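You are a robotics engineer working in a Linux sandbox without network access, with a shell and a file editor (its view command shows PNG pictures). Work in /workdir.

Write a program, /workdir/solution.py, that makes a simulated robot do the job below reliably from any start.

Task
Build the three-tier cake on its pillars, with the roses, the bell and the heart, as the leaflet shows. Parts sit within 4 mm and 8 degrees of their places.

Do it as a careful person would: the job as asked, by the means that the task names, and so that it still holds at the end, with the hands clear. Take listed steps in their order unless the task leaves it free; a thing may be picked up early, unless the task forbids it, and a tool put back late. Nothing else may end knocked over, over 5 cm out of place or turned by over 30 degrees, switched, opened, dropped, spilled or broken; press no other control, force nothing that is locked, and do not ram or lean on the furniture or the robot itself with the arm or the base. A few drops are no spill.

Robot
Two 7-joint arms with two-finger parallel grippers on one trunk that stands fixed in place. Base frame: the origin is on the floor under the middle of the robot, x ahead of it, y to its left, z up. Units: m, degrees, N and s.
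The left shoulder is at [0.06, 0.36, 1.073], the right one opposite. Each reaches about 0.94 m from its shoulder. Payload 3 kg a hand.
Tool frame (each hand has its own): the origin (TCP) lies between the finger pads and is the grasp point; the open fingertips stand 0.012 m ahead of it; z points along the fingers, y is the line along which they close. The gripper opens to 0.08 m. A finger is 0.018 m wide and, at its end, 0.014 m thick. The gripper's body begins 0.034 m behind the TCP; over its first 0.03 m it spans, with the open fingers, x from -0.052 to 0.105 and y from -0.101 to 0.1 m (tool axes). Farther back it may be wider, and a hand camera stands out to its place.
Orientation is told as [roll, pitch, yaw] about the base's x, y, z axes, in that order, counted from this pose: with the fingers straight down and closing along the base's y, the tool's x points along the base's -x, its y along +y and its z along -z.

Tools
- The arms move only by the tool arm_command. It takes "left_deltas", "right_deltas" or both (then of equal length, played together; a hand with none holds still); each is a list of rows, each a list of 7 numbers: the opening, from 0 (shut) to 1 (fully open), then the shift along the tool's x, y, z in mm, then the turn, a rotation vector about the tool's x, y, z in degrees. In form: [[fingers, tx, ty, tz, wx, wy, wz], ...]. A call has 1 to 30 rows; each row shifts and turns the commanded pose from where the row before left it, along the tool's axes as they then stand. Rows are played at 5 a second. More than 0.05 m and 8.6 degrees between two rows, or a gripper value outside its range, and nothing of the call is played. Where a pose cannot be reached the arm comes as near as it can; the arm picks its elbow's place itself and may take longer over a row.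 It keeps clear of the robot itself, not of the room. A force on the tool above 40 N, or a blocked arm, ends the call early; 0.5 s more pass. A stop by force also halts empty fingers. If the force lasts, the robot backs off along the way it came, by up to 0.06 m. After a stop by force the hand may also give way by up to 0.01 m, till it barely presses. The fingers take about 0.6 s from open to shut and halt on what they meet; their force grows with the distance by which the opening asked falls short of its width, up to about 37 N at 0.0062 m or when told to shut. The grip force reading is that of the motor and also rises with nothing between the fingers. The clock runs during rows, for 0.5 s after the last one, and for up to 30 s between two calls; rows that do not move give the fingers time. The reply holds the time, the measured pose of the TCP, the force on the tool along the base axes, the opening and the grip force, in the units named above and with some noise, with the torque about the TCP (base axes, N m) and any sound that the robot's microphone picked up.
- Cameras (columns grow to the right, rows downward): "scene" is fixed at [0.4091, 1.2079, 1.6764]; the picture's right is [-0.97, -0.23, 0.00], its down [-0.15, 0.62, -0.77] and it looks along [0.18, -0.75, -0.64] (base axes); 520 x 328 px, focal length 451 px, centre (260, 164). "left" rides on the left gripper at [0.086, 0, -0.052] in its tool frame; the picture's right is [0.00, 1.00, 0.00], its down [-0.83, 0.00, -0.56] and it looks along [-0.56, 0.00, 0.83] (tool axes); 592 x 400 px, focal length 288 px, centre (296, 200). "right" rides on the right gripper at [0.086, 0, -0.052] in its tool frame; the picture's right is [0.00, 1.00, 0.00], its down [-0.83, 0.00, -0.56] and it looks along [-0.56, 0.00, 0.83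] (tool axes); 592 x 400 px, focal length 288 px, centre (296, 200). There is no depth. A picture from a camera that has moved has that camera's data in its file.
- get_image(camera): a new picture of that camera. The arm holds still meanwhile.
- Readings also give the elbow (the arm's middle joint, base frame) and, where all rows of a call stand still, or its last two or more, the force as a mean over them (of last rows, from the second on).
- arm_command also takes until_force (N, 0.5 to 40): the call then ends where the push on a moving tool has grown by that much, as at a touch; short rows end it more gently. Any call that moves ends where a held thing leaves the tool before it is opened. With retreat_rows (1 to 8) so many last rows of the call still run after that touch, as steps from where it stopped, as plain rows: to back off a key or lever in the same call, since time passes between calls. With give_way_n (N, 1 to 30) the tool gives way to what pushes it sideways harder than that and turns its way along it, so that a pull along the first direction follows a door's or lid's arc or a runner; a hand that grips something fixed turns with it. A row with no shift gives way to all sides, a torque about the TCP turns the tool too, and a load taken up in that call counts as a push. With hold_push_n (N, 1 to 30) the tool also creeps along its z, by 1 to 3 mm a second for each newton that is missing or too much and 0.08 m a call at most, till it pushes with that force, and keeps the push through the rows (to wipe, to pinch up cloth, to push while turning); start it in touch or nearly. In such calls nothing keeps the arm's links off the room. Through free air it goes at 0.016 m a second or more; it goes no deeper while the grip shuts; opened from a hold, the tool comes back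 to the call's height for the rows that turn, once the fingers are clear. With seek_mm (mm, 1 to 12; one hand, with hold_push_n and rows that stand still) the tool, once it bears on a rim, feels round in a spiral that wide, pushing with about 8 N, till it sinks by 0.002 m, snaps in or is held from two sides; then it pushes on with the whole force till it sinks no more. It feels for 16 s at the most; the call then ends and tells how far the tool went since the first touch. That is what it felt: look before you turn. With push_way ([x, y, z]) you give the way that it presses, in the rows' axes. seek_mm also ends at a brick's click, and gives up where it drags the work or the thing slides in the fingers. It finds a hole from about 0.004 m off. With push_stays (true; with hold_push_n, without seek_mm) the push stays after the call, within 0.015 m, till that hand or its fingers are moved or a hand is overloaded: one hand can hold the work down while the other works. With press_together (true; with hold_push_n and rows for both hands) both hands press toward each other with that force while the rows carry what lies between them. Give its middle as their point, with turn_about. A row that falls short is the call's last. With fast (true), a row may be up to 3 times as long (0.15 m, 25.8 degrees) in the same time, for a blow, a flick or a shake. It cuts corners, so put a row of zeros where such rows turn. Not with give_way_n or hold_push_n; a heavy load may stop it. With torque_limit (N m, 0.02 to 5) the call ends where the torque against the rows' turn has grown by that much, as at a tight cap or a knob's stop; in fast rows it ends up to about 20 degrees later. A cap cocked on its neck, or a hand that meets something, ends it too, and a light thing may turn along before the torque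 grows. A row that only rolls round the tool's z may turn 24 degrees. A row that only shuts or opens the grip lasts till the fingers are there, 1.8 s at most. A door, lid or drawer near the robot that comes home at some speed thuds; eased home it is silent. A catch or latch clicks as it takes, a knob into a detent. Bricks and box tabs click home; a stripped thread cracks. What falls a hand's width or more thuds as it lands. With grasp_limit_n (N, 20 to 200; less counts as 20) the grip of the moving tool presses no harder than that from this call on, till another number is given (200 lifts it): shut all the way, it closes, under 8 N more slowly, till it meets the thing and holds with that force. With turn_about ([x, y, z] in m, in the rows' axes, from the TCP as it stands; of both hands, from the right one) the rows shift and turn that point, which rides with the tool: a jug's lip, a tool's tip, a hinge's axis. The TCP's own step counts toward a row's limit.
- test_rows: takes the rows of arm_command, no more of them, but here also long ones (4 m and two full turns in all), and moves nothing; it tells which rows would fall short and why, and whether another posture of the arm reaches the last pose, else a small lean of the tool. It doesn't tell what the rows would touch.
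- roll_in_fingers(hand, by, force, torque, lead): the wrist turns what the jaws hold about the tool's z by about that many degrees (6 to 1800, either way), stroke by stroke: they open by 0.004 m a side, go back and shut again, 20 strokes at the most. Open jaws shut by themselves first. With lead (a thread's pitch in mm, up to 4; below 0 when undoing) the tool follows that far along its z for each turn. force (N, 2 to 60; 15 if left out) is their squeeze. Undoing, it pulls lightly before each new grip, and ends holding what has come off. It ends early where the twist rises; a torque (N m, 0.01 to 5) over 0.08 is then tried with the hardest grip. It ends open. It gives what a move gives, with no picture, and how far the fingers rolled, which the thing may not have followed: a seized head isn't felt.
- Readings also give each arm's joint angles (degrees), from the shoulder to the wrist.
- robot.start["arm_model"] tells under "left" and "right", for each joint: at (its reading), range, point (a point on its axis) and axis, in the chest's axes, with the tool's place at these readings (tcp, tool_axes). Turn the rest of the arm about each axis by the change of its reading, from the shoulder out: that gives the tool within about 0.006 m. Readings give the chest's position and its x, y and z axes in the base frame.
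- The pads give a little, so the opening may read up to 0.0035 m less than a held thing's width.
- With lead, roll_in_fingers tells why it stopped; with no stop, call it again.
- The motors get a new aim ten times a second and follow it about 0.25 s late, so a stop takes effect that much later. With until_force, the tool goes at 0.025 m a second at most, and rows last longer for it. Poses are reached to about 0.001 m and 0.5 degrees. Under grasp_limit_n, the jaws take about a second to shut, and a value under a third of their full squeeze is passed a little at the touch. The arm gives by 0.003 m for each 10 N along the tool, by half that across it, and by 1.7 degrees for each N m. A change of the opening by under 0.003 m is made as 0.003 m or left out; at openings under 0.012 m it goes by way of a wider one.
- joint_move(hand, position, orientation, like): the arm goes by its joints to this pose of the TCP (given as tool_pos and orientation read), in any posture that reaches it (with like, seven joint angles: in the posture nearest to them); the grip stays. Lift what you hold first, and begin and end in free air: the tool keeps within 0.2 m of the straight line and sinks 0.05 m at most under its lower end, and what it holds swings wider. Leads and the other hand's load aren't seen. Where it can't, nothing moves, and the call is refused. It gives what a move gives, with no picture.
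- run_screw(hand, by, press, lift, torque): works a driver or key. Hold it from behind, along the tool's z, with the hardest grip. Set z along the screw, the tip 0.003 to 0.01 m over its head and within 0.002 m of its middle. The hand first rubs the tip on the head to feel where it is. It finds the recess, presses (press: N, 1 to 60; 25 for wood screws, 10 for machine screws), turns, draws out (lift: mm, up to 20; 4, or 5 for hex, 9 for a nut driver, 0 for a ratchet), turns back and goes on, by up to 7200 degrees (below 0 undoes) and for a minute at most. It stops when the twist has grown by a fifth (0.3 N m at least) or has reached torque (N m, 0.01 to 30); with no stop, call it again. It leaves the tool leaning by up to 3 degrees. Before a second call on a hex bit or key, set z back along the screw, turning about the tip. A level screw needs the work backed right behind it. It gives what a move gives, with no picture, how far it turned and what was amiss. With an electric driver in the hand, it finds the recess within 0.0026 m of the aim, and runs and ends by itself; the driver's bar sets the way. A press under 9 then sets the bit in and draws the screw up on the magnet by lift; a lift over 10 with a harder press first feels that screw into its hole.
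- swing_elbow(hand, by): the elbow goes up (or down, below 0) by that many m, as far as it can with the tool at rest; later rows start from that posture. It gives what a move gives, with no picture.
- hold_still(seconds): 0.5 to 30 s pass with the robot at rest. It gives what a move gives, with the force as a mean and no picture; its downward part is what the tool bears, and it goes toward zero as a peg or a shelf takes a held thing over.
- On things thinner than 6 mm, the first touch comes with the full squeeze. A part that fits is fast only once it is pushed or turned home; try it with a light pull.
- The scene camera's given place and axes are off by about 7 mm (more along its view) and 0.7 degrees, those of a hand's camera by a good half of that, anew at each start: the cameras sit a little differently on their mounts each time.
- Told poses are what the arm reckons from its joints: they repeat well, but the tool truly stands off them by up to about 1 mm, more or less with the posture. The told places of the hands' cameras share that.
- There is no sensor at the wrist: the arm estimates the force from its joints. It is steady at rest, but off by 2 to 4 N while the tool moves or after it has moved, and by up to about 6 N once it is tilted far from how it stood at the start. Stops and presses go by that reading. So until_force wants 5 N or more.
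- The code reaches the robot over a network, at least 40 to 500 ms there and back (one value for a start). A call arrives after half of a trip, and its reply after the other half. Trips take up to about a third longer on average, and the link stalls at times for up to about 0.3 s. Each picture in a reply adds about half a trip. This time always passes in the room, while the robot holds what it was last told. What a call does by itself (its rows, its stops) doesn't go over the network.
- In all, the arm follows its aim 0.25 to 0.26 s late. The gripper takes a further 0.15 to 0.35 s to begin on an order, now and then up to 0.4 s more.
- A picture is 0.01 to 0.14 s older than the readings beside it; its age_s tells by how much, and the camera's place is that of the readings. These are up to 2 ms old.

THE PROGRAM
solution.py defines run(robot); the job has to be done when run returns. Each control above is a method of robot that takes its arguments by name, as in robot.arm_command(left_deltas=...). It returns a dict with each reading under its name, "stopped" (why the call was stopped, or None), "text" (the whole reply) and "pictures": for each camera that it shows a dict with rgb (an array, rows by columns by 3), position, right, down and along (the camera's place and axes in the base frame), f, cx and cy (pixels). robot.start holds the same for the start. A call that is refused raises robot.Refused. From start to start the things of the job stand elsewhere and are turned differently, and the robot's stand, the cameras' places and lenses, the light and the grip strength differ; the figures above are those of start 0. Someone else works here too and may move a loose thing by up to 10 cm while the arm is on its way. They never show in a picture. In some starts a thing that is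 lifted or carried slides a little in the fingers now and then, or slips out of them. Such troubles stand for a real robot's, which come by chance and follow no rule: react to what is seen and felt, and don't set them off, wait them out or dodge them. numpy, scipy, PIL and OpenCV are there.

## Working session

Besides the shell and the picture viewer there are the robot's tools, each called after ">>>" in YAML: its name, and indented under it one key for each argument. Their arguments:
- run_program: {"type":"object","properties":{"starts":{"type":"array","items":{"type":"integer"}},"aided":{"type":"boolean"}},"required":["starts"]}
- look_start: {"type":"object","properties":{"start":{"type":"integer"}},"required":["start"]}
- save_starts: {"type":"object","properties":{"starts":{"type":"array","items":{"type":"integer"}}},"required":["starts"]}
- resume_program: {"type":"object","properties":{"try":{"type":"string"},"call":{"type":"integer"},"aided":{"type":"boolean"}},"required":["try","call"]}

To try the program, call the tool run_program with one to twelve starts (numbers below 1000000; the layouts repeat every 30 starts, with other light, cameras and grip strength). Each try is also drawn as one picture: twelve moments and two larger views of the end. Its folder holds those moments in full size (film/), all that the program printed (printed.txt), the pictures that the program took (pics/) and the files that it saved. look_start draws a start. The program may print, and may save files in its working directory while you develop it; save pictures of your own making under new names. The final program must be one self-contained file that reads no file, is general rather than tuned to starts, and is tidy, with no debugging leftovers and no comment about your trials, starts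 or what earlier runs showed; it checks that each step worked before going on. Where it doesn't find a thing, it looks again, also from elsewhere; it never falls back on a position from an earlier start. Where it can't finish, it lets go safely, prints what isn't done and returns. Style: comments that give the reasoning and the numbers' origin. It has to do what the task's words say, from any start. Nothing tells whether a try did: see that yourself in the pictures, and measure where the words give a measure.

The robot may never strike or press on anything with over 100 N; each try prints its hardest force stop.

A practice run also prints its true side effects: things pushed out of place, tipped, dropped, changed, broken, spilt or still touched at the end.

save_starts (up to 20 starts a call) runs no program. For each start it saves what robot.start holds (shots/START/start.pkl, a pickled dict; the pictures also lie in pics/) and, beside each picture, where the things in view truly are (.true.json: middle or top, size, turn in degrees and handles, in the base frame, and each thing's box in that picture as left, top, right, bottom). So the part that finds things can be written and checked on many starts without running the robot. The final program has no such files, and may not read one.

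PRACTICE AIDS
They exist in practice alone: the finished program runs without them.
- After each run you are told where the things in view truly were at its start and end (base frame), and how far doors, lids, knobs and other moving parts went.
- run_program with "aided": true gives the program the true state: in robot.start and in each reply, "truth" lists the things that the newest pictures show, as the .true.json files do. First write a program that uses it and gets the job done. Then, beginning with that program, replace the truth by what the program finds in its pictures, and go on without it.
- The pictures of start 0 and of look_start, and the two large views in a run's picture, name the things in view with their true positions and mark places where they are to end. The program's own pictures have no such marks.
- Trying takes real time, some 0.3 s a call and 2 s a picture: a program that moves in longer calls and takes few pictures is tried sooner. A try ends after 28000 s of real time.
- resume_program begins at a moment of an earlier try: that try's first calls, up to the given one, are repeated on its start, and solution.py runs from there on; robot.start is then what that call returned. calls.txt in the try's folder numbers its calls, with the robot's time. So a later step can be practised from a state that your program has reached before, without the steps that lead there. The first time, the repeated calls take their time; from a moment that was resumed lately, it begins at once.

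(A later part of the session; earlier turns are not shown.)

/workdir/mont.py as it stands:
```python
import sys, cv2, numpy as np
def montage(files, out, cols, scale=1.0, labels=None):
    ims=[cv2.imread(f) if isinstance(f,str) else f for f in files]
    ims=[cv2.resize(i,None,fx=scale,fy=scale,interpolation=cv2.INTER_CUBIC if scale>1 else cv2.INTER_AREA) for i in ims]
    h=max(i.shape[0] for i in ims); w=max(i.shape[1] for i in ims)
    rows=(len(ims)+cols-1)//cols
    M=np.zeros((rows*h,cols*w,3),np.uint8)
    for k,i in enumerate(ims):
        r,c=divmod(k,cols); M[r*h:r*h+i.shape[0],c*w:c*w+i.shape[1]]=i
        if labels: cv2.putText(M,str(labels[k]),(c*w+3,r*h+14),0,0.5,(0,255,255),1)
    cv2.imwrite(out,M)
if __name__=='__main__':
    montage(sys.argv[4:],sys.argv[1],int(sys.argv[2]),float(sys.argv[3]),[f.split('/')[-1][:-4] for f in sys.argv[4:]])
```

```bash
cd /workdir; cat src/d_job.py
```

```text
# ---------------------------------------------------------------- the job

class Job:
    def __init__(self, robot):
        self.robot = robot
        self.left, self.right = Hand(robot, 'left'), Hand(robot, 'right')
        self.mount = np.zeros(7)
        self.table = 0.74        # a usual height to begin the search with; survey() measures it
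        self.edge = None
        self.cake = None         # the top of the highest tier that is in its place
        self.holes = BOTTOM_HOLES
        # Of the middle tier, against the bottom one. The top tier makes up for half of it, lest the
        # play of the two storeys add up.
        self.off_axis = np.zeros(3)
        self.foam = self.foam_home = None
        self.twists = {}         # of the roses by which the foam was drawn, against the foam
        self.tray = self.tray_home = None
        self.waiting = [(part, slot) for part in PARTS for slot in part.slots]    # in the foam
        self.built = []          # round things on the cake: (place on it, height of the top, radius)
        self.hole_radius = 0.003    # of the top tier's hole
        self.hanging = 0.012     # how far the fingers, or the part in them, reach below the TCP

    # ---- looking ----

    def look(self):
        return View(self.robot.get_image(camera='left')['pictures']['left'], self.mount)

    def way_over(self, point, axes):
        """Poses that take the left hand there over everything on the table."""
        left = self.left
        tallest = self.cake.at[2] + LONG_PILLAR.top - LONG_PILLAR.depth if self.cake else 0
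        height = max(tallest + 0.02 + self.hanging, point[2]) if flat(point - left.at) > 0.01 else point[2]
        poses = [(at_height(left.at, height), left.axes)] if left.at[2] < height - 0.005 else []
        yaws = yaw_of(left.axes), yaw_of(axes)
        if np.ptp(yaws) > 150:    # the short way round might lead past the wrist's stop
            poses.append((at_height((left.at + point) / 2, height), upright(np.mean(yaws))))
        if point[2] < height:
            poses.append((at_height(point, height), axes))
        return poses + [(point, axes)]

    def park(self):
        """Takes the left hand into free air, and its arm back into its first posture."""
        left, pose = self.left, (LEFT_PARK, upright(0))
        # A stretched arm can't rise all the way; from where it gets to, it goes straight home.
        for way in (self.way_over(*pose), [pose]):
            left.play(left.rows(way, 0.04))
            if left.at[2] > LEFT_PARK[2] - 0.05:
                left.swing(pose, left.first_posture)
                return
        raise Trouble('the left hand did not get into free air')

    def travel(self, point, axes):
        """The arm picks its own posture and may drift to a joint's stop; then it starts afresh."""
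        try:
            self.left.move(*self.way_over(point, axes))
        except Slipped:
            raise
        except Trouble:
            self.park()
            self.left.move(*self.way_over(point, axes))

    def locate(self, name, near, offset, find):
        """Finds a thing from `offset` in its own frame; failing that, from higher up and aside."""
        detours = [(-0.06, 0, 0.1), (-0.08, 0.15, 0.14), (-0.08, -0.15, 0.14), (-0.16, 0, 0.14)]
        detour = None
        for _ in range(9):
            point = near(*offset) + (detour or 0.0)
            self.travel(within_reach(at_height(point, min(point[2], 1.15))), upright(wrapped(near.yaw, 180)))
            place = find(self.look(), near)
            if place is None:
                if not detours:
                    break
                detour = detours.pop(0)
            elif detour is None and flat(place.at - near.at) < 0.03:
                return place
            else:
                near, detour = place, None
        raise Trouble(f'the {name} was not found')

    def locate_tier(self, name, near, pattern, doubt=0.0):
        def find(view, near):
            match = match_tier(view, pattern, near, 0.3, 5, doubt=doubt)
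            return match and match.place
        return self.locate(name, near, (0, 0, 0.12), find)

    def check_cake(self):
        """Finds the cake again. Roses tell its place only to about 1 mm, less exactly than the bare
        holes did before, so the new place counts only if it is clearly another."""
        def find(view, near):
            match = match_tier(view, self.holes, near, 0.3, 4, roses=True)
            return match and match.place
        if self.holes is TOP_HOLES:
            cake = self.locate_top(self.cake)
        else:
            cake = self.locate('cake', self.cake, (-0.025, 0, 0.16), find)
        if flat(cake.at - self.cake.at) > 0.003 or abs(cake.yaw - self.cake.yaw) > 2:
            self.cake = cake

    def locate_foam(self):
        def find(view, near):
            match = match_foam(view, near, 0.3)
            return match and match.place
        self.foam = self.locate('foam', self.foam, (-0.06, 0, 0.15), find)

    def locate_tray(self):
        self.tray = self.locate('tray', self.tray, (-0.1, 0, 0.27),
                                lambda view, near: find_tray(view, near, 0.2, 30))

    def survey(self):
        """Finds the bottom tier, and uses its holes to learn how the left camera really sits."""
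        self.right.move((RIGHT_PARK, upright(0)))
        doubt = 0.024    # in height: the table's and, until it is calibrated, the camera's
        guess = Place(at_height(self.left.at + [0.1, 0, 0], self.table + BOTTOM_HEIGHT), 0)
        self.cake = self.locate_tier('bottom tier', guess, BOTTOM_HOLES, doubt)
        for _ in range(3):
            sightings = []
            # Turns about two different axes tell the camera's shift from its tilt.
            for yaw, lean, distance in ((0, -8, 0.1), (70, 0, 0.11), (50, 28, 0.1), (0, 30, 0.15),
                                        (-50, 28, 0.1), (-80, 0, 0.11), (0, 0, 0.17)):
                axes = upright(yaw, lean)
                self.left.move((self.cake.at - distance * axes[:, 2], axes))
                view = self.look()
                match = match_tier(view, BOTTOM_HOLES, self.cake, 0.2, 5, doubt=doubt)
                if match:
                    sightings.append((view, match))
            if len(sightings) >= 5:
                mount, cake, error = calibrate(sightings, self.cake)
                if error < 1.5:
                    break
            self.cake = self.locate_tier('bottom tier', self.cake, BOTTOM_HOLES, doubt)
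        else:
            raise Trouble('the camera could not be calibrated')
        self.mount, self.cake, self.table = mount, cake, cake.at[2] - BOTTOM_HEIGHT

        for ahead in (0.2, 0.3, 0.4):
            spot = at_height(cake.at - [ahead + 0.05, 0, 0], self.table)
            self.travel(spot + [0.03, 0, 0.2], upright(0, -30))
            self.edge = find_table_edge(self.look(), spot)
            if self.edge:
                break
        else:
            raise Trouble("the table's edge was not found")

        self.built = [((0, 0), self.table + BOARD_HEIGHT, BOARD_RADIUS), ((0, 0), cake.at[2], BOTTOM_RADIUS)]
        # The foam and the tray are looked for on either side of the cake.
        self.tray = Place(at_height(cake.at + [0, 0.32, 0], self.table + TRAY_RIM), 0)
        self.foam = Place(at_height(cake.at - [0, 0.3, 0], self.table + FOAM_HEIGHT), 0)
        self.locate_foam()
        self.foam_home = self.foam

    # ---- the foam ----

    def draw_foam_near(self):
        """Draws the foam by a front rose until the left hand reaches all that stands in it."""
        left = self.left
        for _ in range(3):
            start = self.foam
            if reach(start(*LONG_PILLAR.slots[-1])) < LEANING_REACH:
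                return
            slot, shift = plan_foam_drag(start, self.cake.at, self.edge)
            held = self.grasp(LARGE_ROSE, slot, 0, lean_for(start, slot, 0))
            if held:
                left.slide([(left.at + shift, left.axes)], 0.008)
                self.foam = Place(start.at + shift, start.yaw)
            self.let_go(LARGE_ROSE)
            self.locate_foam()
            if held:
                self.twists[slot] = self.twists.get(slot, 0) + start.yaw - self.foam.yaw
        raise Trouble('the foam could not be drawn near enough')

    def put_foam_back(self):
        """Pushes the foam home with both open fingers, which hold its turn."""
        left, home = self.left, self.foam_home
        left.opening = FULL_OPENING
        self.park()
        for tries_left in (4, 3, 2, 1, 0):
            self.locate_foam()
            start = self.foam
            if flat(start.at - home.at) < 0.043 and abs(start.yaw - home.yaw) < 20:
                return
            if not tries_left:
                raise Trouble('the foam is not back in its place')
            way = plan_foam_push(start, home)
            # The line of the push should pass between the fingers and through the foam's middle.
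            ahead, aside, _ = start.local(way[-1].at)
            behind = (-FOAM_HALF[0] - 0.009, np.clip(-FOAM_HALF[0] * aside / ahead, -0.04, 0.04), -0.001)
            self.travel(start(*behind) - 0.012 * heading(start.yaw) + 0.03 * UP, upright(start.yaw))
            if left.feel((left.at - 0.03 * UP, left.axes), 0.005):
                # Rising by 3 mm on the way, the fingers ease the foam's front over the table's edge.
                # It slides with under 10 N; if it catches, each new push may be a little firmer.
                rises = np.linspace(0, 0.003, len(way))
                poses = [(place(*behind) + rise * UP, upright(place.yaw)) for place, rise in zip(way, rises)]
                left.slide(poses, 0.005, until_force=40 - 5 * tries_left)
                left.shift(-0.01 * heading(way[-1].yaw))
                self.foam = way[-1]

    # ---- the small parts ----

    def grasp(self, part, slot, turn, lean):
        """Grips the part in the foam, unless that has been moved; says whether the fingers hold it."""
        left = self.left
        point, axes = self.foam(*slot, part.grip - FOAM_DEPTH), upright(self.foam.yaw + turn, lean)
        left.opening = part.width + 0.018
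        height = self.foam.at[2] + LONG_PILLAR.top - FOAM_DEPTH + 0.035
        left.move((at_height(left.at, height), axes), (at_height(point, height), axes))
        marks = foam_marks(self.look(), self.foam(*slot), 0.12)
        return not have_moved(marks, self.foam.points(SLOTS)) and self.shut_on(part, point, axes)

    def shut_on(self, part, point, axes):
        """Comes down on a part that stands and shuts the fingers; says whether they hold it."""
        left = self.left
        left.move((point + UP * (part.top - part.grip + 0.02), axes))
        if not left.feel((point, axes), 0.005):
            return False
        if not left.is_at((point, axes), 0.0008):
            left.move((point, axes))
        left.pinch(part.width)
        return self.holds(part)

    def holds(self, part):
        return abs(self.left.width - part.width) < 0.004

    def let_go(self, part):
        """Opens just enough to clear the part, but not its neighbours, and rises off it."""
        self.left.grip(part.width + 0.008)
        self.hanging = 0.012
        self.left.shift(UP * (part.top - part.grip + 0.03), step=0.015)

    def take(self, part, slot, turn, lean):
        """Lifts the part out of the foam. Returns where its tip is in the tool's frame."""
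        left, misses = self.left, 0
        for _ in range(8):
            self.locate_foam()
            if self.grasp(part, slot, turn, lean):
                self.hanging = part.grip + 0.015
                left.play(left.rows([(left.at + UP * (FOAM_DEPTH + HOVER), left.axes)], 0.008))
                # However the part leans, its tip has risen straight out of the hole. Measuring that
                # hole as the one in the cake will be measured cancels the camera's errors.
                view = self.look()
                holes = find_holes(view, self.foam(*slot), 0.01)
                tip = at_height(holes[0] if len(holes) else self.foam(*slot), left.at[2] - part.grip)
                off = find_tip(view, tip, part.hole, 0.002)
                slid = -off[2]
                if self.holds(part) and slid < 0.004:
                    return left.axes.T @ (tip + off - left.at)
                print(f'The {part.name} has slipped at the lift and is taken again.')
                if self.holds(part):    # by its very top: it goes back for a new grip
                    left.feel((left.at - UP * (HOVER + FOAM_DEPTH - slid - 0.003), left.axes), 0.002, 5)
            else:
                misses += 1
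            self.let_go(part)
            if misses == 3:
                raise Slipped(f'the {part.name} is not in its slot')
        raise Trouble(f'the {part.name} could not be taken')

    def enter(self, part, mouth, axes):
        """Feels the tip into a hole, at whose mouth it is with the hand at `mouth`; says if it is in.

        At 5 mm a second the late stop adds 4 N at most. A tip may only have glanced off the rim, and
        a joint's friction may pass for a touch, so a stop counts once the next push gains little.
        A stem that leans in the fingers would bind further down, so the last part of the way is
        left to its weight; the fingertips stay 3 mm over the icing.
        """
        left = self.left
        left.settle((mouth + 0.006 * UP, axes))
        deep = (mouth - UP * min(0.018, part.grip - 0.015), axes)
        for push in range(4):
            before = left.at[2]
            if not left.play(left.rows([deep], 0.001), until_force=5) or (push and before - left.at[2] < 0.003):
                break
        return left.at[2] < mouth[2] - 0.012

    def stands_in(self, part, mouth, depth):
        """A rose that is in its hole shows its head over it; any other part hides the hole."""
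        for _ in range(2):
            view = self.look()
            if part in (LARGE_ROSE, SMALL_ROSE):
                if any(flat(rose[:3] - mouth) < 0.006 for rose in find_roses(view, mouth - UP * depth, 0.03)):
                    return True
            elif not len(find_holes(view, mouth, 0.008)):
                return True
            self.left.shift([-0.02, 0, 0.04])
        return False

    def insert(self, part, tip, hole, turn, lean, in_foam=False):
        """Stands the held part, whose tip is at `tip` in the tool's frame, in a hole of the cake or the foam."""
        left = self.left
        # The pointed tips find a hole from 1.5 mm off. One camera can't tell a tip that is further
        # ahead from one that is higher, so after a miss the hole is felt for in that direction first.
        nudges = [(0, 0), (0, 0), (1, 0), (-1, 0), (2, 0), (-2, 0), (0, 1), (0, -1), (3, 0), (-3, 0)]
        # The pads keep a tip from going sideways; it is far aside only in a part that was regripped.
        pattern, depth, aside, find_again = (SLOTS, FOAM_DEPTH, 0.006, self.locate_foam) if in_foam else \
< truncated lines 293-544 >
....cake.at, room), 0.0015 * middle)

        left = self.left
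        for _ in range(4):
            left.opening = 0.026
            self.travel(*pinch(self.tray, 0.025))
            if left.feel(pinch(self.tray), 0.005):
                left.grip(0, grasp_limit_n=200)
                if 0.001 < left.width < 0.006:
                    left.slide([on_the_way(share) for share in np.linspace(0, 1, 17)[1:]], 0.012)
                    self.tray = goal
                left.grip(0.026)
            left.shift(0.03 * UP)
            self.locate_tray()
            if flat(self.tray.at - goal.at) < slack and abs(self.tray.yaw - goal.yaw) < 330 * slack:
                return
        raise Trouble('the tray could not be moved')

    def bring_tray(self, yaw, hand_turn, beside_middle=False):
        """Brings the tray as near to the right arm as the table's edge and the cake allow."""
        self.locate_tray()
        self.tray_home = self.tray_home or self.tray
        # Rid of the middle tier it may overhang further. That spares the right arm its full stretch,
        # in which it follows its rows badly.
        margin = OVERHANG_MARGIN if beside_middle else OVERHANG_MARGIN - 0.02
        spot = Place([self.edge + margin, self.cake.at[1], self.tray.at[2]], yaw)
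        self.move_tray(clear_of_cake(spot, self.cake.at), hand_turn, beside_middle)

    def put_tray_back(self):
        """Turns the tray back first, away from the cake, and then pushes it straight home."""
        home = Place(self.tray_home.at + [0, 0.01, 0], self.tray_home.yaw)
        self.park()
        self.locate_tray()
        self.move_tray(Place([self.tray.at[0], *home.at[1:]], home.yaw), 90, slack=0.03)
        self.move_tray(home, 90, slack=0.025)

    # ---- the upper tiers ----

    def sight_top_hole(self, feet):
        """The camera's place and the top tier's one hole, as it appears at the expected height."""
        view = self.look()
        holes = find_holes(view, feet(z=TOP.height), 0.025, 0.0004)    # tilted by 15 degrees, it looks that oval
        if len(holes) != 1:
            raise Trouble(f'the {TOP.name} is not where it should be')
        return view.at, holes[0]

    def sight_tier(self, tier, feet):
        """The middle of the top of a tier whose feet are expected at `feet`, and the place of its feet.

        The top tier's hole gives its distance by its size, but neither its turn nor its tilt.
        """
        if tier is TOP:
            camera, hole = self.sight_top_hole(feet)
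            top = camera + (hole[:3] - camera) * self.hole_radius / hole[4]
            return top, Place(hole[:3] - tier.height * UP, feet.yaw)
        view = self.look()
        match = match_tier(view, MIDDLE_HOLES, feet.raised(tier.height), 0.08, 2)
        if not match:
            raise Trouble(f'the {tier.name} is not where it should be')
        top, axis = tier_in_space(view, match)
        return top.at, Place(top.at - tier.height * axis, top.yaw)

    def locate_on_tray(self, tier):
        near = Place(at_height(self.tray(*tier.on_tray), self.table + RISER + tier.height), self.tray.yaw)
        if tier is MIDDLE:
            top = self.locate_tier(tier.name, near, MIDDLE_HOLES)
        else:
            top = self.locate_top(near)
        return Place(top(z=-tier.height), top.yaw)

    def locate_top(self, near):
        def find(view, near):
            holes = find_holes(view, near.at, 0.04)
            return Place(holes[0, :3], near.yaw) if len(holes) == 1 else None
        return self.locate(TOP.name, near, (0.02, 0, 0.07), find)

    def take_up(self, cradle, feet):
        """Slides the fingers under the tier and lifts it off its riser. Returns where it stood."""
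        tier, inside = cradle.tier, np.array(cradle.tier.inside)
        cradle.go(0.03, at=feet(z=-0.002))
        cradle.go(0.02, back=0.025)
        for tries_left in (2, 1, 0):
            _, seen = self.sight_tier(tier, feet)
            feet = Place(at_height(seen.at, feet.at[2]), seen.yaw)
            cradle.go(0.006, at=feet(z=-0.002), yaw=feet.yaw, back=0)
            cradle.go(0.002, trim=True, inside=inside)
            _, before = self.sight_tier(tier, feet)
            cradle.go(0.003, at=feet(z=0.009))
            _, after = self.sight_tier(tier, cradle.feet())
            lean = after.at - before.at
            if flat(lean) < 0.0014 or tier is MIDDLE or not tries_left:
                break
            # The top tier has little rim to spare. It leans toward a finger that is not in far enough.
            cradle.go(0.003, at=feet(z=-0.002))
            cradle.go(0.003, inside=(-0.001, -0.001))
            inside[np.argmin([lean @ heading(feet.yaw + turn) for turn in cradle.turns])] += 0.0012
        # Clear of the riser, the fingers go in fully.
        cradle.go(0.006, trim=True, at=feet(z=0.02), pitch=cradle.low_pitch())
        cradle.go(0.002, inside=(Cradle.SNUG, Cradle.SNUG))
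        cradle.go(0.012, trim=True, at=feet(z=0.07), pitch=(tier.carrying, tier.carrying))
        if self.sight_tier(tier, cradle.feet())[0][2] < feet.at[2] + tier.height + 0.035:
            raise Trouble(f'the {tier.name} was not lifted')
        if tier is TOP:    # its height is known now, which tells how large its hole looks in this light
            self.hole_radius = self.sight_top_hole(cradle.feet())[1][4]
        return feet

    def set_down(self, cradle, seat):
        """Lowers the tier's sockets onto the pegs and draws the fingers out from under it.

        The sockets find the pegs from 4 degrees off. The top tier may creep round on the pads by
        more than that, unseen, so after a miss other turns are tried first.
        """
        tier, hover = cradle.tier, PEG + 0.003
        # The right fingers are over roses and stay above them. The left ones, between roses, go on
        # down, so the tier drops onto the pegs on their side first.
        over_roses = cradle.depth() - tier.room + 0.0003
        lean = tier.height * over_roses / (2 * tier.plate)    # of its top, at the least, when it does
        for x, y, yaw in ((0, 0, 0), (0, 0, -4), (0, 0, 4), (0, 0, 0), (0, 0, -8), (0.002, 0, 0), (-0.002, 0, 0),
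                          (0, 0.002, 0), (0, -0.002, 0), (0, 0, 7)):
            cradle.go(0.004, trim=True, at=at_height(cradle.hold.at, seat.at[2] + hover), rise=(0, 0))
            for _ in range(3):
                level, seen = self.sight_tier(tier, cradle.feet())
                off, turn = at_height(seat(x, y) - self.off_axis / 2 - seen.at, 0), seat.yaw + yaw - seen.yaw
                if flat(off) < 0.0006 and abs(turn) < 0.7:
                    break
                cradle.go(0.002, at=cradle.hold.at + off, yaw=cradle.hold.yaw + turn)
            cradle.go(0.0015, rise=(over_roses - hover, over_roses - hover))
            cradle.go(0.0015, rise=(-0.0005 - hover, over_roses - hover))
            top, _ = self.sight_tier(tier, seat)
            if (level - top) @ heading(seat.yaw + cradle.turns[0]) > lean / 2:
                cradle.go(0.002, inside=(-0.003, -0.01))
                top, _ = self.sight_tier(tier, seat)
                if top[2] < seat.at[2] + tier.height + PEG / 2 and flat(top - seat.at) < 0.005:
                    return
            print(f'The {tier.name} has missed its pegs and is lifted again.')
            # While it rests on them, the fingers are free to take it evenly anew.
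            cradle.go(0.002, rise=(-0.002 - hover, over_roses - 0.001 - hover))
            cradle.go(0.002, at=at_height(seat(x, y), cradle.hold.at[2]), inside=(Cradle.SNUG, Cradle.SNUG))
        raise Trouble(f'the {tier.name} did not go onto its pillars')

    def centre(self, cradle, seat):
        """On their way out the right fingers drag the tier to the end of its 2 mm of play. Their
        ends push its plate back to the middle, while the left camera watches from above."""
        tier, way = cradle.tier, heading(cradle.hold.yaw + cradle.turns[1])
        ahead, _, up = spin('y', tier.carrying) @ ([0.012, 0, 0] - Cradle.CORNER[::-1])
        cradle.go(0.006, back=0.025)
        cradle.go(0.02, at=seat.at, rise=(0.09, PLATE - up), inside=(-0.02, -ahead - 0.007), back=0)
        depth = -0.001
        for _ in range(4):
            _, feet = self.sight_tier(tier, seat)
            short = (seat.at - feet.at) @ way
            if short < 0.0007:
                break
            if cradle.hold.inside[1] > -ahead - 0.006:
                depth = min(depth + short, 0.002)
            cradle.go(0.0015, inside=(-0.02, depth - ahead))
        cradle.go(0.006, inside=(-0.02, -ahead - 0.015))
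        # On its pegs a tier is 2 mm off at most; with its sockets beside them, 8 mm or more.
        if flat(self.sight_tier(tier, seat)[1].at - seat.at) > 0.0055:
            raise Trouble(f'the {tier.name} stands beside its pegs')

    def abandon(self, cradle, feet, height):
        """Carries a tier that still lies on the fingers back to its riser, and draws them out."""
        tier = cradle.tier
        if min(cradle.hold.inside) > 0:
            if cradle.hold.at[2] > feet.at[2] + 0.02:
                if cradle.hold.at[2] < height - 0.005:
                    cradle.go(0.004, at=at_height(cradle.hold.at, height), rise=(0, 0))
                cradle.go(0.012, at=at_height(feet.at, height), yaw=feet.yaw)
                cradle.go(0.012, at=feet(z=0.02), pitch=cradle.low_pitch())
                cradle.go(0.002, inside=tier.inside)
            cradle.go(0.003, at=feet(z=-0.002), pitch=tier.pitch)
        cradle.go(0.006, back=0.04)

    def withdraw(self):
        """Takes both hands away from a tier, the right one first, back along its fingers."""
        left, right = self.left, self.right
        right.shift(-0.13 * right.axes[:, 2])
        right.play(right.rows([(right.at + 0.06 * UP, right.axes)], 0.04))    # as far as the left arm lets it
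        right.swing((RIGHT_READY, upright(0)), right.first_posture)
        right.move((RIGHT_PARK, upright(0)))
        over = at_height(left.at, max(left.at[2] + 0.04, self.cake.at[2] + 0.05))
        left.move((over, left.axes), (over - [0.05, 0, 0], upright(60)))
        self.park()

    def reach_for(self, tier, turns, postures):
        """Brings both hands over the tier on the tray. Returns them and the place of its feet."""
        feet = self.locate_on_tray(tier)
        cradle = Cradle((self.left, self.right), tier, turns,
                        Hold(feet(z=0.08), feet.yaw, tier.pitch, (-0.001, -0.001), (0, 0), 0.08))
        self.left.opening = self.right.opening = FULL_OPENING
        self.travel(at_height(cradle.aims[0][0], 1.0), upright(feet.yaw + turns[0] + 180))
        self.left.swing(cradle.aims[0], postures[0])
        self.right.move((RIGHT_READY, upright(0)))
        self.right.swing(cradle.aims[1], postures[1])
        return cradle, feet

    def is_still_there(self, tier, feet):
        try:
            return flat(self.sight_tier(tier, feet)[1].at - feet.at) < 0.015
        except Trouble:
            return False

    def set_tier(self, tier, tray_yaw, hand_turn, turns, postures):
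        for _ in range(3):
            self.bring_tray(tray_yaw, hand_turn, beside_middle=tier is MIDDLE)
            self.check_cake()
            cradle, feet = self.reach_for(tier, turns, postures)
            if self.is_still_there(tier, feet):
                break
            self.withdraw()
        else:
            raise Trouble(f'the {tier.name} does not stay where it is')
        seat = self.cake.raised(tier.storey)
        high = seat(z=PEG + 0.03)
        try:
            feet = self.take_up(cradle, feet)
            cradle.go(0.012, trim=True, at=at_height(cradle.hold.at, high[2]))
            cradle.go(0.012, trim=True, at=high, yaw=seat.yaw)
            self.set_down(cradle, seat)
        except Trouble:
            self.abandon(cradle, feet, high[2])
            self.withdraw()
            raise
        self.cake = seat.raised(tier.height)
        self.built += [((0, 0), seat.at[2] + FEET + PLATE, tier.plate), ((0, 0), self.cake.at[2], tier.plate - LEDGE)]
        try:
            self.centre(cradle, Place(seat.at - self.off_axis / 2, seat.yaw))
        finally:
            self.withdraw()

    def set_middle_tier(self):
        self.set_tier(MIDDLE, 35, 90, (-98, 42), ([-41, 30, 9, 134, 72, 48, 22], [29, 80, 40, 66, -60, 9, -180]))
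        seat, self.holes = self.cake, MIDDLE_HOLES
        self.cake = self.locate_tier(MIDDLE.name, seat, self.holes)
        if flat(self.cake.at - seat.at) < 0.004:    # any more, and the whole cake has been moved
            self.off_axis = at_height(self.cake.at - seat.at, 0)

    def set_top_tier(self):
        # The right wrist's stop lets it point 66 degrees to the left. Less than 155 degrees between
        # the hands, and their nearest fingertips would meet under so small a plate.
        turn = min(65, 66 - self.cake.yaw)
        self.set_tier(TOP, 15 - turn, -90, (turn - 155, turn),
                      ([-12, 49, -5, 94, 40, 80, 25], [55, 76, -2, 51, -72, 18, -91]))
        self.holes = TOP_HOLES
        self.cake = self.locate_top(self.cake)

    # ---- the whole ----

    def give_up(self):
        """Lowers what the left hand still holds onto the bare table, lets it go and clears the table."""
        left = self.left
        if left.opening == 0:
            if not left.is_empty() and self.hanging > 0.012:
                self.travel(self.bare_spot() + UP * (self.hanging + 0.01), upright(0))
                left.feel((self.bare_spot() + 0.016 * UP, left.axes), 0.002, 5)
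            left.grip(left.width + 0.012)
        self.hanging = 0.012
        self.park()

    def steps(self):
        return [
            ('finding the bottom tier', self.survey),
            ('drawing the foam nearer', self.draw_foam_near),
            ('the bell', lambda: self.set_part(BELL, BELL.slots[0], (0, 0))),
            ('the large roses', lambda: self.set_roses(LARGE_ROSE)),
            ('the long pillars', self.set_long_pillars),
            ('the middle tier', self.set_middle_tier),
            ('the small roses', lambda: self.set_roses(SMALL_ROSE)),
            ('the short pillars', self.set_short_pillars),
            ('the top tier', self.set_top_tier),
            ('the heart', lambda: self.set_part(HEART, HEART.slots[0], (0, 0), -90)),
            ('putting the tray back', self.put_tray_back),
            ('putting the foam back', self.put_foam_back),
            ('taking the hand away', self.park),
        ]


def run(robot):
    job = Job(robot)
    steps = job.steps()
    try:
        while steps:
            steps[0][1]()
            steps.pop(0)
        print('The cake is built.')
    except Exception as trouble:    # whatever it was, the hands have to end safe
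        print(f'Stopped: {trouble}. Not done: ' + ', '.join(name for name, _ in steps))
        with suppress(Trouble, robot.Refused):
            job.give_up()
```

```bash
cd /workdir; sed -n 290,548p src/d_job.py
```

```text
        nudges = [(0, 0), (0, 0), (1, 0), (-1, 0), (2, 0), (-2, 0), (0, 1), (0, -1), (3, 0), (-3, 0)]
        # The pads keep a tip from going sideways; it is far aside only in a part that was regripped.
        pattern, depth, aside, find_again = (SLOTS, FOAM_DEPTH, 0.006, self.locate_foam) if in_foam else \
            (self.holes, part.depth, 0.0012, self.check_cake)
        for nudge in nudges:
            bed = self.foam if in_foam else self.cake
            axes = upright(bed.yaw + turn, lean)
            self.travel(bed(*hole, HOVER) - axes @ tip, axes)
            view = self.look()
            if left.is_empty():
                raise Slipped(f'the {part.name} has slipped out')
            holes = find_holes(view, bed(*hole), 0.014)
            if not len(holes) or have_moved(find_holes(view, bed.at, pattern[:, 0].max() + 0.01), bed.points(pattern)):
                find_again()
                continue
            off = find_tip(view, left.at + left.axes @ tip, part.hole, aside)
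            mouth = holes[0, :3] - axes @ (tip + 0.002 * np.array([*nudge, 0])) - off
            left.move((at_height(mouth, left.at[2]), axes))
            if self.enter(part, mouth, axes):
                self.let_go(part)
                if not self.stands_in(part, holes[0, :3], depth):
                    raise Slipped(f'the {part.name} is not in its hole')
                return
            print(f'The {part.name} has missed its hole and is aimed again.')
            left.shift(0.015 * UP, step=0.006)
        raise Trouble(f'the {part.name} did not go into its hole')

    def has_fallen_in(self, part, bed, hole, depth, turn, lean):
        """Whether a lost part has dropped straight into this hole: it must be seen and felt there."""
        point, axes = bed(*hole, max(part.grip - depth, 0.015)), upright(bed.yaw + turn, lean)
        over = point + UP * (part.top - part.grip + 0.03)
        self.left.opening, self.hanging = part.width + 0.018, 0.012
        self.travel(over, axes)
        if not self.stands_in(part, bed(*hole), depth):
            return False
        self.travel(over, axes)
        felt = self.shut_on(part, point, axes)
        self.let_go(part)
        return felt

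    def set_part(self, part, slot, hole, turn=0):
        """Takes a part from its slot to its hole. The hand is turned by `turn` against both."""
        self.waiting.remove((part, slot))
        lost_at = None
        for _ in range(5):
            lean = max(lean_for(self.foam, slot, turn), lean_for(self.cake, hole, turn))
            try:
                if lost_at is not None:
                    if self.has_fallen_in(part, self.cake, hole, part.depth, turn, lean):
                        break
                    if not self.has_fallen_in(part, self.foam, slot, FOAM_DEPTH, turn, lean):
                        self.fetch(part, lost_at, slot, turn, lean)
                    lost_at = None
                tip = self.take(part, slot, turn + self.twists.get(slot, 0), lean)
                try:
                    self.insert(part, tip, hole, turn, lean)
                    break
                except Slipped:
                    raise
                except Trouble as trouble:
                    print(f'It goes back for a new grip: {trouble}.')
                    self.insert(part, tip, slot, turn, lean, in_foam=True)
            except Slipped as slip:
                print(f'It is looked for: {slip}.')
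                lost_at = self.left.at
        else:
            raise Trouble(f'the {part.name} could not be set')
        self.built.append((hole, self.cake.at[2] + part.top - part.depth, part.width / 2))

    def set_roses(self, part):
        # A rose is not quite round. Turned by 15 degrees the pads lie flat on it, so it can't roll.
        for slot, hole in zip(part.slots, self.holes[4:8, :2]):
            self.set_part(part, slot, hole, -15)

    def set_long_pillars(self):
        # Far holes first, so the camera never hangs over a pillar; and the pillar nearest to the
        # cake first, as the hand's body reaches over the cake while taking it. For the farthest
        # pillars the hand turns, so that it leans straight away from the shoulder.
        for slot, hole, turn in zip(LONG_PILLAR.slots, self.holes[:4, :2], (0, 0, -30, -30)):
            self.set_part(LONG_PILLAR, slot, hole, turn)

    def set_short_pillars(self):
        # Only along its diagonal is there room for the fingers between the small roses. Turned to
        # the right, the hand's body points at the cake, so then it takes the pillars far from it.
        # Turned to the left it gains little by leaning, so for a hole far away it stays straight.
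        for index, hole, turn in zip((3, 0, 1, 2), self.holes[:4, :2], (-45, 45, 45, -45)):
            too_far = turn > 0 and lean_for(self.cake, hole, turn) > 12
            self.set_part(SHORT_PILLAR, SHORT_PILLAR.slots[index], hole, 0 if too_far else turn)

    # ---- a part that has fallen ----

    def blocks(self):
        """What is known to stand about: the wide things that a part may lie on, and the small parts."""
        posts = [Block(Place(at_height(self.cake(*place), top), 0), 0, radius) for place, top, radius in self.built]
        wide = [Block(Place([self.edge + 1, 0, self.table], 0), 1, 0), Block(self.foam, FOAM_HALF, 0),
                Block(self.tray.raised(RISER + MIDDLE.height - TRAY_RIM), TRAY_HALF, 0)]
        small = [Block(Place(self.foam(*slot, part.top - FOAM_DEPTH), self.foam.yaw),
                       (0, OUTLINE[part.name][:, 1].max() - part.width / 2), part.width / 2)
                 for part, slot in self.waiting]
        return wide + [post for post in posts if post.radius > 0.02], \
            small + [post for post in posts if post.radius <= 0.02]

    def sight_fallen(self, part, around, half, yaws, ruled_out):
        """Looks at a square of the table from several sides, and finds what looks most like the part."""
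        views, height = [], max(self.table + 0.18, self.cake.at[2] + 0.075)
        for yaw in yaws:
            self.travel(within_reach(at_height(around - 0.04 * heading(yaw), height)), upright(yaw))
            views.append(self.look())
        wide, small = self.blocks()
        floor = Place(around, 0).points(list(product(np.arange(-half, half, 0.003), repeat=2)))
        floor[:, 2] = relief(wide, floor, 0.006)    # a head may hang over an edge
        # Beyond the hand's reach stands the leaflet, whose drawings look like the parts.
        free = (floor[:, 2] > relief(small + ruled_out, floor, 0.008)) & (reach(floor) < LEANING_REACH)
        if not free.any():
            return Fallen(around, UP, 0)
        fallen = find_fallen(part, views, floor[free])
        fallen.head[2] = max(fallen.head[2], relief(wide, fallen.head) + 0.0045)    # the heart lies lowest
        return fallen

    def search(self, part, around, ruled_out):
        """Looks for a lying part about a point, then all round the cake. Each find is judged again
        from other sides."""
        finds = []
        with suppress(Trouble):    # the part may hide the cake's marks
            self.check_cake()
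        for middle in (around, self.foam.at, self.cake(-0.1, 0.05), self.cake(0.08, -0.12)):
            guess = self.sight_fallen(part, middle, 0.15, (0, 55, -55), ruled_out)
            if guess.score > 0.9 * FAINT:
                finds.append(self.sight_fallen(part, guess.head, 0.02, (25, -25, -85, 85), ruled_out))
                if finds[-1].score > PLAIN:
                    break
        if not any(fallen.score > FAINT for fallen in finds):
            raise Trouble(f'the {part.name} was not found where the fingers can get at it')
        return max(finds, key=lambda fallen: fallen.score)

    def pick_up(self, part, fallen, pick):
        """Takes up a lying part. Returns its head and stem in the tool's frame, or None."""
        left = self.left
        left.opening = pick.width + 0.012
        self.travel(pick.at + 0.045 * UP, pick.axes)
        left.settle((pick.at + 0.03 * UP, pick.axes))
        left.feel((pick.at, pick.axes), 0.003, 5)
        left.pinch(pick.width)
        held = left.axes.T @ (fallen.head - left.at), left.axes.T @ fallen.stem
        self.hanging = part.top
        left.play(left.rows([(left.at + 0.06 * UP, left.axes)], 0.008))
        return None if left.is_empty() else held

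    def bare_spot(self):
        """A place on the table before the cake, which neither the foam nor the tray ever covers."""
        return np.array([self.edge + 0.05, self.cake.at[1] - 0.06, self.table])

    def lay_down(self, part, pick, head, stem):
        """Lays the held part on the bare table, with its stem as level as may be."""
        left, blocks = self.left, sum(self.blocks(), [])
        spot = self.bare_spot() + UP * OUTLINE[part.name][:, 1].max()
        at, axes, _ = min(clear_poses(spot, head, 0, pick.width + 0.012, blocks),
                          key=lambda pose: abs(pose[1][2] @ stem) + 60 * pose[2])
        self.travel(at + 0.03 * UP, axes)
        left.feel((at, axes), 0.003, 5)
        left.grip(pick.width + 0.012)
        self.hanging = 0.012
        left.shift(0.05 * UP, step=0.015)
        return spot

    def hold_out(self, part, head, stem):
        """Offers the held part's stem, pointing straight up, to the right hand; says if the arm can."""
        axes = frame(UP, heading(-90)) @ frame(stem, UP).T
        self.park()
        try:
            self.left.swing((HANDOVER - UP * (OUTLINE[part.name][4, 0] - part.depth + STEM_GRIP) - axes @ head, axes),
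                            [0, 0, 30, 135, 90, 55, -30])
        except Trouble:
            return False
        return True

    def regrip(self, part, lean):
        """The right hand holds the part by its stem while the left one takes it anew, from its top.

        The right hand slants down by 25 degrees. It rolls over, which points the head at the left
        one. That grips crosswise, so each pair of pads squares the part in one direction. Returns
        the tip's place in the left tool's frame, or None if the right hand did not find the stem.
        """
        left, right = self.left, self.right
        held_at = part.depth - STEM_GRIP
        stem_width = 2 * OUTLINE[part.name][0, 1]
        taking = slanted(90, 25)
        giving = taking @ spin('z', 180)
        upward = giving @ taking.T @ -UP    # from the tip to the head, after the roll
        crosswise = slanted(-90, 40) @ spin('z', 90) @ spin('y', -lean)
        grip = part.grip + 0.003    # the right hand's hold is known less exactly than the foam's
        right.opening = stem_width + 0.025
        right.swing((HANDOVER - 0.08 * taking[:, 2], taking), [60, -5, -25, 138, 94, 46, 52])
        try:
            for deeper in (0, 0.012, -0.012):    # the part may have rolled when it was taken up
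                right.grip(stem_width + 0.025)
                right.feel((HANDOVER + deeper * heading(90), taking), 0.005)
                right.pinch(stem_width)
                if not right.is_empty():
                    break
            else:
                return None
            left.grip(left.width + 0.016)
            left.shift(-0.08 * left.axes[:, 2])
            right.move((HANDOVER, taking @ spin('z', -90)), (HANDOVER, giving))
            left.opening = part.width + 0.018
            point = HANDOVER + (grip - held_at) * upward
            left.move((point + 0.08 * upward, crosswise))
            left.feel((point, crosswise), 0.005)
            left.pinch(part.width)
            return left.axes.T @ (right.at - held_at * upward - left.at)
        finally:
            right.grip(stem_width + 0.025)
            right.shift(-0.08 * right.axes[:, 2])
            right.swing((RIGHT_PARK, upright(0)), right.first_posture)
            self.park()

    def fetch(self, part, around, slot, turn, lean):
        """Finds a part that has fallen near a point and stands it in its slot again. One that can't
        be handed over as it was taken up is first laid on the bare table."""
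        missed, ruled_out = [], []
        for _ in range(8):
            self.left.grip(FULL_OPENING)
            self.hanging = 0.012
            fallen = self.search(part, around, ruled_out)
            around, pick = fallen.head, plan_pick(part, fallen, sum(self.blocks(), []), missed)
            held = pick and self.pick_up(part, fallen, pick)
            if held:
                tip = self.regrip(part, lean) if pick.handy and self.hold_out(part, *held) else None
                if tip is not None:
                    self.insert(part, tip, slot, turn, lean, in_foam=True)
                    return
                around = self.lay_down(part, pick, *held)
            elif pick and (fallen.score > PLAIN or not any(flat(old.at - around) < 0.02 for old in missed)):
                missed.append(pick)
            else:
                ruled_out.append(Block(Place(around, 0), 0, 0.01))
        raise Trouble(f'the {part.name} could not be fetched')

    # ---- the tray ----

    def move_tray(self, goal, hand_turn, beside_middle=False, slack=0.015):
        """Pinches the tray's front wall and slides it to `goal`, keeping clear of the cake."""
        def pinch(tray, lift=0.0):
            # While the middle tier is there, the wall is free only near its right end, and the
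            # hand leans to lift its camera over the cake. Fingertips are 6 mm down the wall.
            axes = upright(tray.yaw + hand_turn, -25 * beside_middle)
            return tray(0.0013 - TRAY_HALF[0], -0.1045 * beside_middle, 0.0065 + lift), axes

        def on_the_way(share):
            # A tray that is turned lags in the pinch, so it gets more room in the middle of its way.
            # There its front is also raised a little, lest the hand press it onto the table.
            middle = np.sin(np.pi * share)
            room = 0.01 + 0.0005 * abs(goal.yaw - self.tray.yaw) * middle
            return pinch(clear_of_cake(self.tray.towards(goal, share), self.cake.at, room), 0.0015 * middle)

        left = self.left
        for _ in range(4):
            left.opening = 0.026
```

```bash
cd /workdir; cat an.py t80.py; python3 t80.py 074_start146 -45 -1
```

```text
import pickle,glob,os,cv2,numpy as np
from core import *
from mont import montage
np.set_printoptions(precision=4,suppress=True,linewidth=170)
def log(d):
    d=sorted(glob.glob(f'runs/{d}*'),key=len)[0]; L=pickle.load(open(d+'/log.pkl','rb'))
    fs=sorted(glob.glob(d+'/pics/*.png'),key=lambda f:int(os.path.basename(f).split('_')[0])); P=[e for e in L if e['pics']]
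    for e,f in zip(P[::-1],fs[::-1]): e['file']=f
    return L
def view(e):
    c=list(e['pics'])[0]; return View(dict(e['pics'][c],rgb=cv2.imread(e['file'])[...,::-1].copy()),e['state']['mount'])
def pics(L,*keys): return [e for e in L if e['pics'] and all(k in e['stack'] for k in keys)]
def show(es,out='v/a.png',cols=4,sc=0.7,crop=None):
    ims=[cv2.imread(e['file'])[::-1,::-1].copy() for e in es]
    if crop: ims=[i[crop[0]:crop[1],crop[2]:crop[3]].copy() for i in ims]
    montage(ims,out,cols,sc,[str(e['n']) for e in es])
def truth(e,name): return [t for t in e.get('truth',[]) if name in t['name']]
def pose(e,h): return np.array(e[h+'_tool_pos']),Rotation.from_euler('xyz',e[h+'_orientation'],degrees=True).as_matrix()@FINGERS_DOWN
def cradle_report(d,name):
    L=log(d)
    for e,f in zip(L,L[1:]):
        if 'cradle' in e and 'cradle' in f and e['stack'][0]=='go' and e['loc']['tier'].startswith(name) and truth(e,name+' cake'):
            t=truth(e,name+' cake')[0]; aims=f['cradle'][3]; o=''
            for h,a in zip(('left','right'),aims):
                p,R=pose(e,h); o+=f" {h[0]} {((p-a[0])*1000).round(1)} {np.degrees(Rotation.from_matrix(a[1].T@R).magnitude()):.1f} F{np.round(e[h+'_force']).astype(int)}"
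            tier=MIDDLE if name=='middle' else TOP; rim=np.sqrt(tier.plate**2-tier.opening**2/4); a=aims[0]; z=a[1][:,2]*[1,1,0]; z/=np.linalg.norm(z)
            c=a[0]+a[1]@[0.009,0,0.012-tier.under+f['cradle'][2]]+rim*z+UP*(tier.height/2-FEET)
            print(e['n'],((t['centre']-c)*1000).round().astype(int),t['yaw'],t['tilt'],o,'j6',round(e['right_joint angles'][5]),(e['stopped'] or '')[:30])
TN={'large rose':'large sugar','small rose':'small sugar','bell':'bell','heart':'heart','short pillar':'short pillar','long pillar':'long pillar'}
def held(e):
    p,R,w=e['hand']; part=[q for q in PARTS if q.name==e['loc']['part']][0]
    t=min(truth(e,TN[part.name]),key=lambda t:np.linalg.norm(t['centre']-p),default=None)
    if t is None or np.linalg.norm(t['centre']-p)>0.05: return None
    d=(t['centre']-(p-UP*(part.grip-part.top/2)))*1000; yaw=np.degrees(np.arctan2(-R[0,1],R[1,1]))
    return (spin('z',-yaw)@d).round().astype(int).tolist(),t['tilt']
from an import *
import sys,core; sys.modules['solution']=core
L=log(sys.argv[1])
for e,f in list(zip(L,L[1:]))[int(sys.argv[2]):int(sys.argv[3])]:
    if e['call']=='get_image': continue
    print(e['n'],e['stack'][:2],np.round(e['left_tool_pos'],3),np.round(e['right_tool_pos'],3),np.round(e['right_joint angles']).astype(int),np.round(e['right_force']).astype(int),(e.get('stopped') or '')[:40],[l[:170] for l in e['text'].split('\n') if 'reach' in l or 'short' in l])
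409 ['move', 'settle'] [0.708 0.175 0.959] [ 0.35  -0.45   1.101] [ -5 -48 -10 155  -8  72 -10] [ 3  0 -4]  []
410 ['move', 'settle'] [0.708 0.175 0.957] [ 0.35  -0.45   1.101] [ -5 -48 -10 155  -8  72 -10] [ 3  0 -4]  []
411 ['enter', 'insert'] [0.708 0.176 0.934] [ 0.35  -0.45   1.101] [ -5 -48 -10 155  -8  72 -10] [ 3  0 -4]  []
412 ['grip', 'let_go'] [0.708 0.175 0.934] [ 0.35  -0.45   1.101] [ -5 -48 -10 155  -8  72 -10] [ 3  0 -4]  []
413 ['move', 'shift'] [0.708 0.176 0.978] [ 0.35  -0.45   1.101] [ -5 -48 -10 155  -8  72 -10] [ 3  0 -4]  []
415 ['move', 'travel'] [0.496 0.352 1.022] [ 0.35  -0.45   1.101] [ -5 -48 -10 155  -8  72 -10] [ 0  0 -5]  []
417 ['move', 'travel'] [0.455 0.323 0.783] [ 0.35  -0.45   1.101] [ -5 -48 -10 155  -8  72 -10] [ 0  0 -4]  []
418 ['feel', 'move_tray'] [0.457 0.324 0.759] [ 0.35  -0.45   1.101] [ -5 -48 -10 155  -8  72 -10] [ 0 -1 -4]  []
419 ['grip', 'move_tray'] [0.457 0.324 0.759] [ 0.35  -0.45   1.101] [ -5 -48 -10 155  -8  72 -10] [ 0 -1 -4]  []
420 ['slide', 'move_tray'] [0.43  0.581 0.759] [ 0.35  -0.45   1.101] [ -5 -48 -10 155  -8  72 -10] [ 0 -2 -3]  []
421 ['slide', 'move_tray'] [0.459 0.53  0.759] [ 0.35  -0.45   1.101] [ -5 -48 -10 155  -8  72 -10] [ 0 -2 -3]  []
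422 ['grip', 'move_tray'] [0.459 0.53  0.759] [ 0.35  -0.45   1.101] [ -5 -48 -10 155  -8  72 -10] [ 0 -2 -3]  []
423 ['move', 'shift'] [0.459 0.529 0.789] [ 0.351 -0.45   1.101] [ -5 -48 -10 155  -8  72 -10] [ 0 -1 -3]  []
424 ['move', 'travel'] [0.491 0.492 1.022] [ 0.35  -0.45   1.101] [ -5 -48 -10 155  -8  72 -10] [ 0 -2 -2]  []
426 ['move', 'travel'] [0.706 0.198 1.053] [ 0.35  -0.45   1.101] [ -5 -48 -10 155  -8  72 -10] [ 1 -1 -2]  []
428 ['move', 'travel'] [0.578 0.303 0.887] [ 0.35  -0.45   1.101] [ -5 -48 -10 155  -8  72 -10] [ 0 -1 -2]  []
430 ['move', 'travel'] [0.638 0.382 1.   ] [ 0.35  -0.45   1.101] [ -5 -48 -10 155  -8  72 -10] [-2  0 -3]  []
431 ['swing', 'reach_for'] [0.638 0.381 0.897] [ 0.35  -0.45   1.101] [ -5 -48 -10 155  -8  72 -10] [-1  0 -2]  []
432 ['move', 'reach_for'] [0.638 0.381 0.897] [ 0.402 -0.101  1.047] [ 12 -20  24 142   9  58  30] [ 1 -1 -2]  []
433 ['swing', 'reach_for'] [0.638 0.382 0.896] [0.476 0.293 0.902] [ 46  44  19  88 -77  40 -81] [ 2 -2 -4]  []
435 ['go', 'take_up'] [0.638 0.382 0.814] [0.475 0.293 0.82 ] [ 48  53  15  84 -83  37 -74] [ 1 -1 -5]  []
436 ['go', 'take_up'] [0.606 0.355 0.779] [0.511 0.303 0.78 ] [ 48  62  14  73 -82  36 -78] [ 0 -1 -4]  []
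438 ['go', 'take_up'] [0.591 0.341 0.763] [0.528 0.308 0.762] [ 48  67  14  67 -82  35 -80] [ 2 -3 -4]  []
439 ['go', 'take_up'] [0.589 0.34  0.763] [0.532 0.309 0.762] [ 48  68  14  66 -81  35 -81] [ 2 -2 -5]  []
440 ['trim', 'go'] [0.589 0.339 0.762] [0.532 0.308 0.762] [ 48  68  14  66 -82  35 -80] [ 1 -2 -5]  []
442 ['go', 'take_up'] [0.588 0.338 0.772] [0.532 0.308 0.771] [ 48  66  14  67 -81  35 -81] [-3 -2 -8]  []
444 ['go', 'abandon'] [0.589 0.339 0.762] [0.532 0.308 0.764] [ 48  68  14  66 -82  35 -80] [-1 -2 -2]  []
445 ['go', 'abandon'] [0.611 0.358 0.788] [0.507 0.301 0.791] [ 48  60  14  75 -82  36 -77] [ 1 -2 -4]  []
446 ['move', 'shift'] [0.611 0.358 0.788] [0.422 0.277 0.886] [ 48  40  19  97 -81  40 -72] [ 0  0 -3]  []
447 ['withdraw', 'set_tier'] [0.612 0.358 0.788] [0.421 0.277 0.946] [ 46  34  21  99 -75  42 -78] [ 2 -2 -3]  []
448 ['swing', 'withdraw'] [0.612 0.358 0.788] [ 0.4  -0.1   1.05] [ 12 -21  24 142  10  58  29] [ 2  0 -2]  []
449 ['move', 'withdraw'] [0.612 0.358 0.788] [ 0.349 -0.449  1.1  ] [ -5 -48 -10 155  -8  73 -10] [ 0  3 -3]  []
450 ['move', 'withdraw'] [0.562 0.359 0.943] [ 0.349 -0.449  1.1  ] [ -5 -48 -10 155  -8  73 -10] [-2  2 -3]  []
451 ['park', 'withdraw'] [0.48  0.3   1.101] [ 0.349 -0.449  1.1  ] [ -5 -48 -10 155  -8  73 -10] [-2  1 -2]  []
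452 ['swing', 'park'] [0.48 0.3  1.1 ] [ 0.349 -0.448  1.1  ] [ -5 -48 -10 155  -8  73 -10] [ 0  1 -2]  []
```

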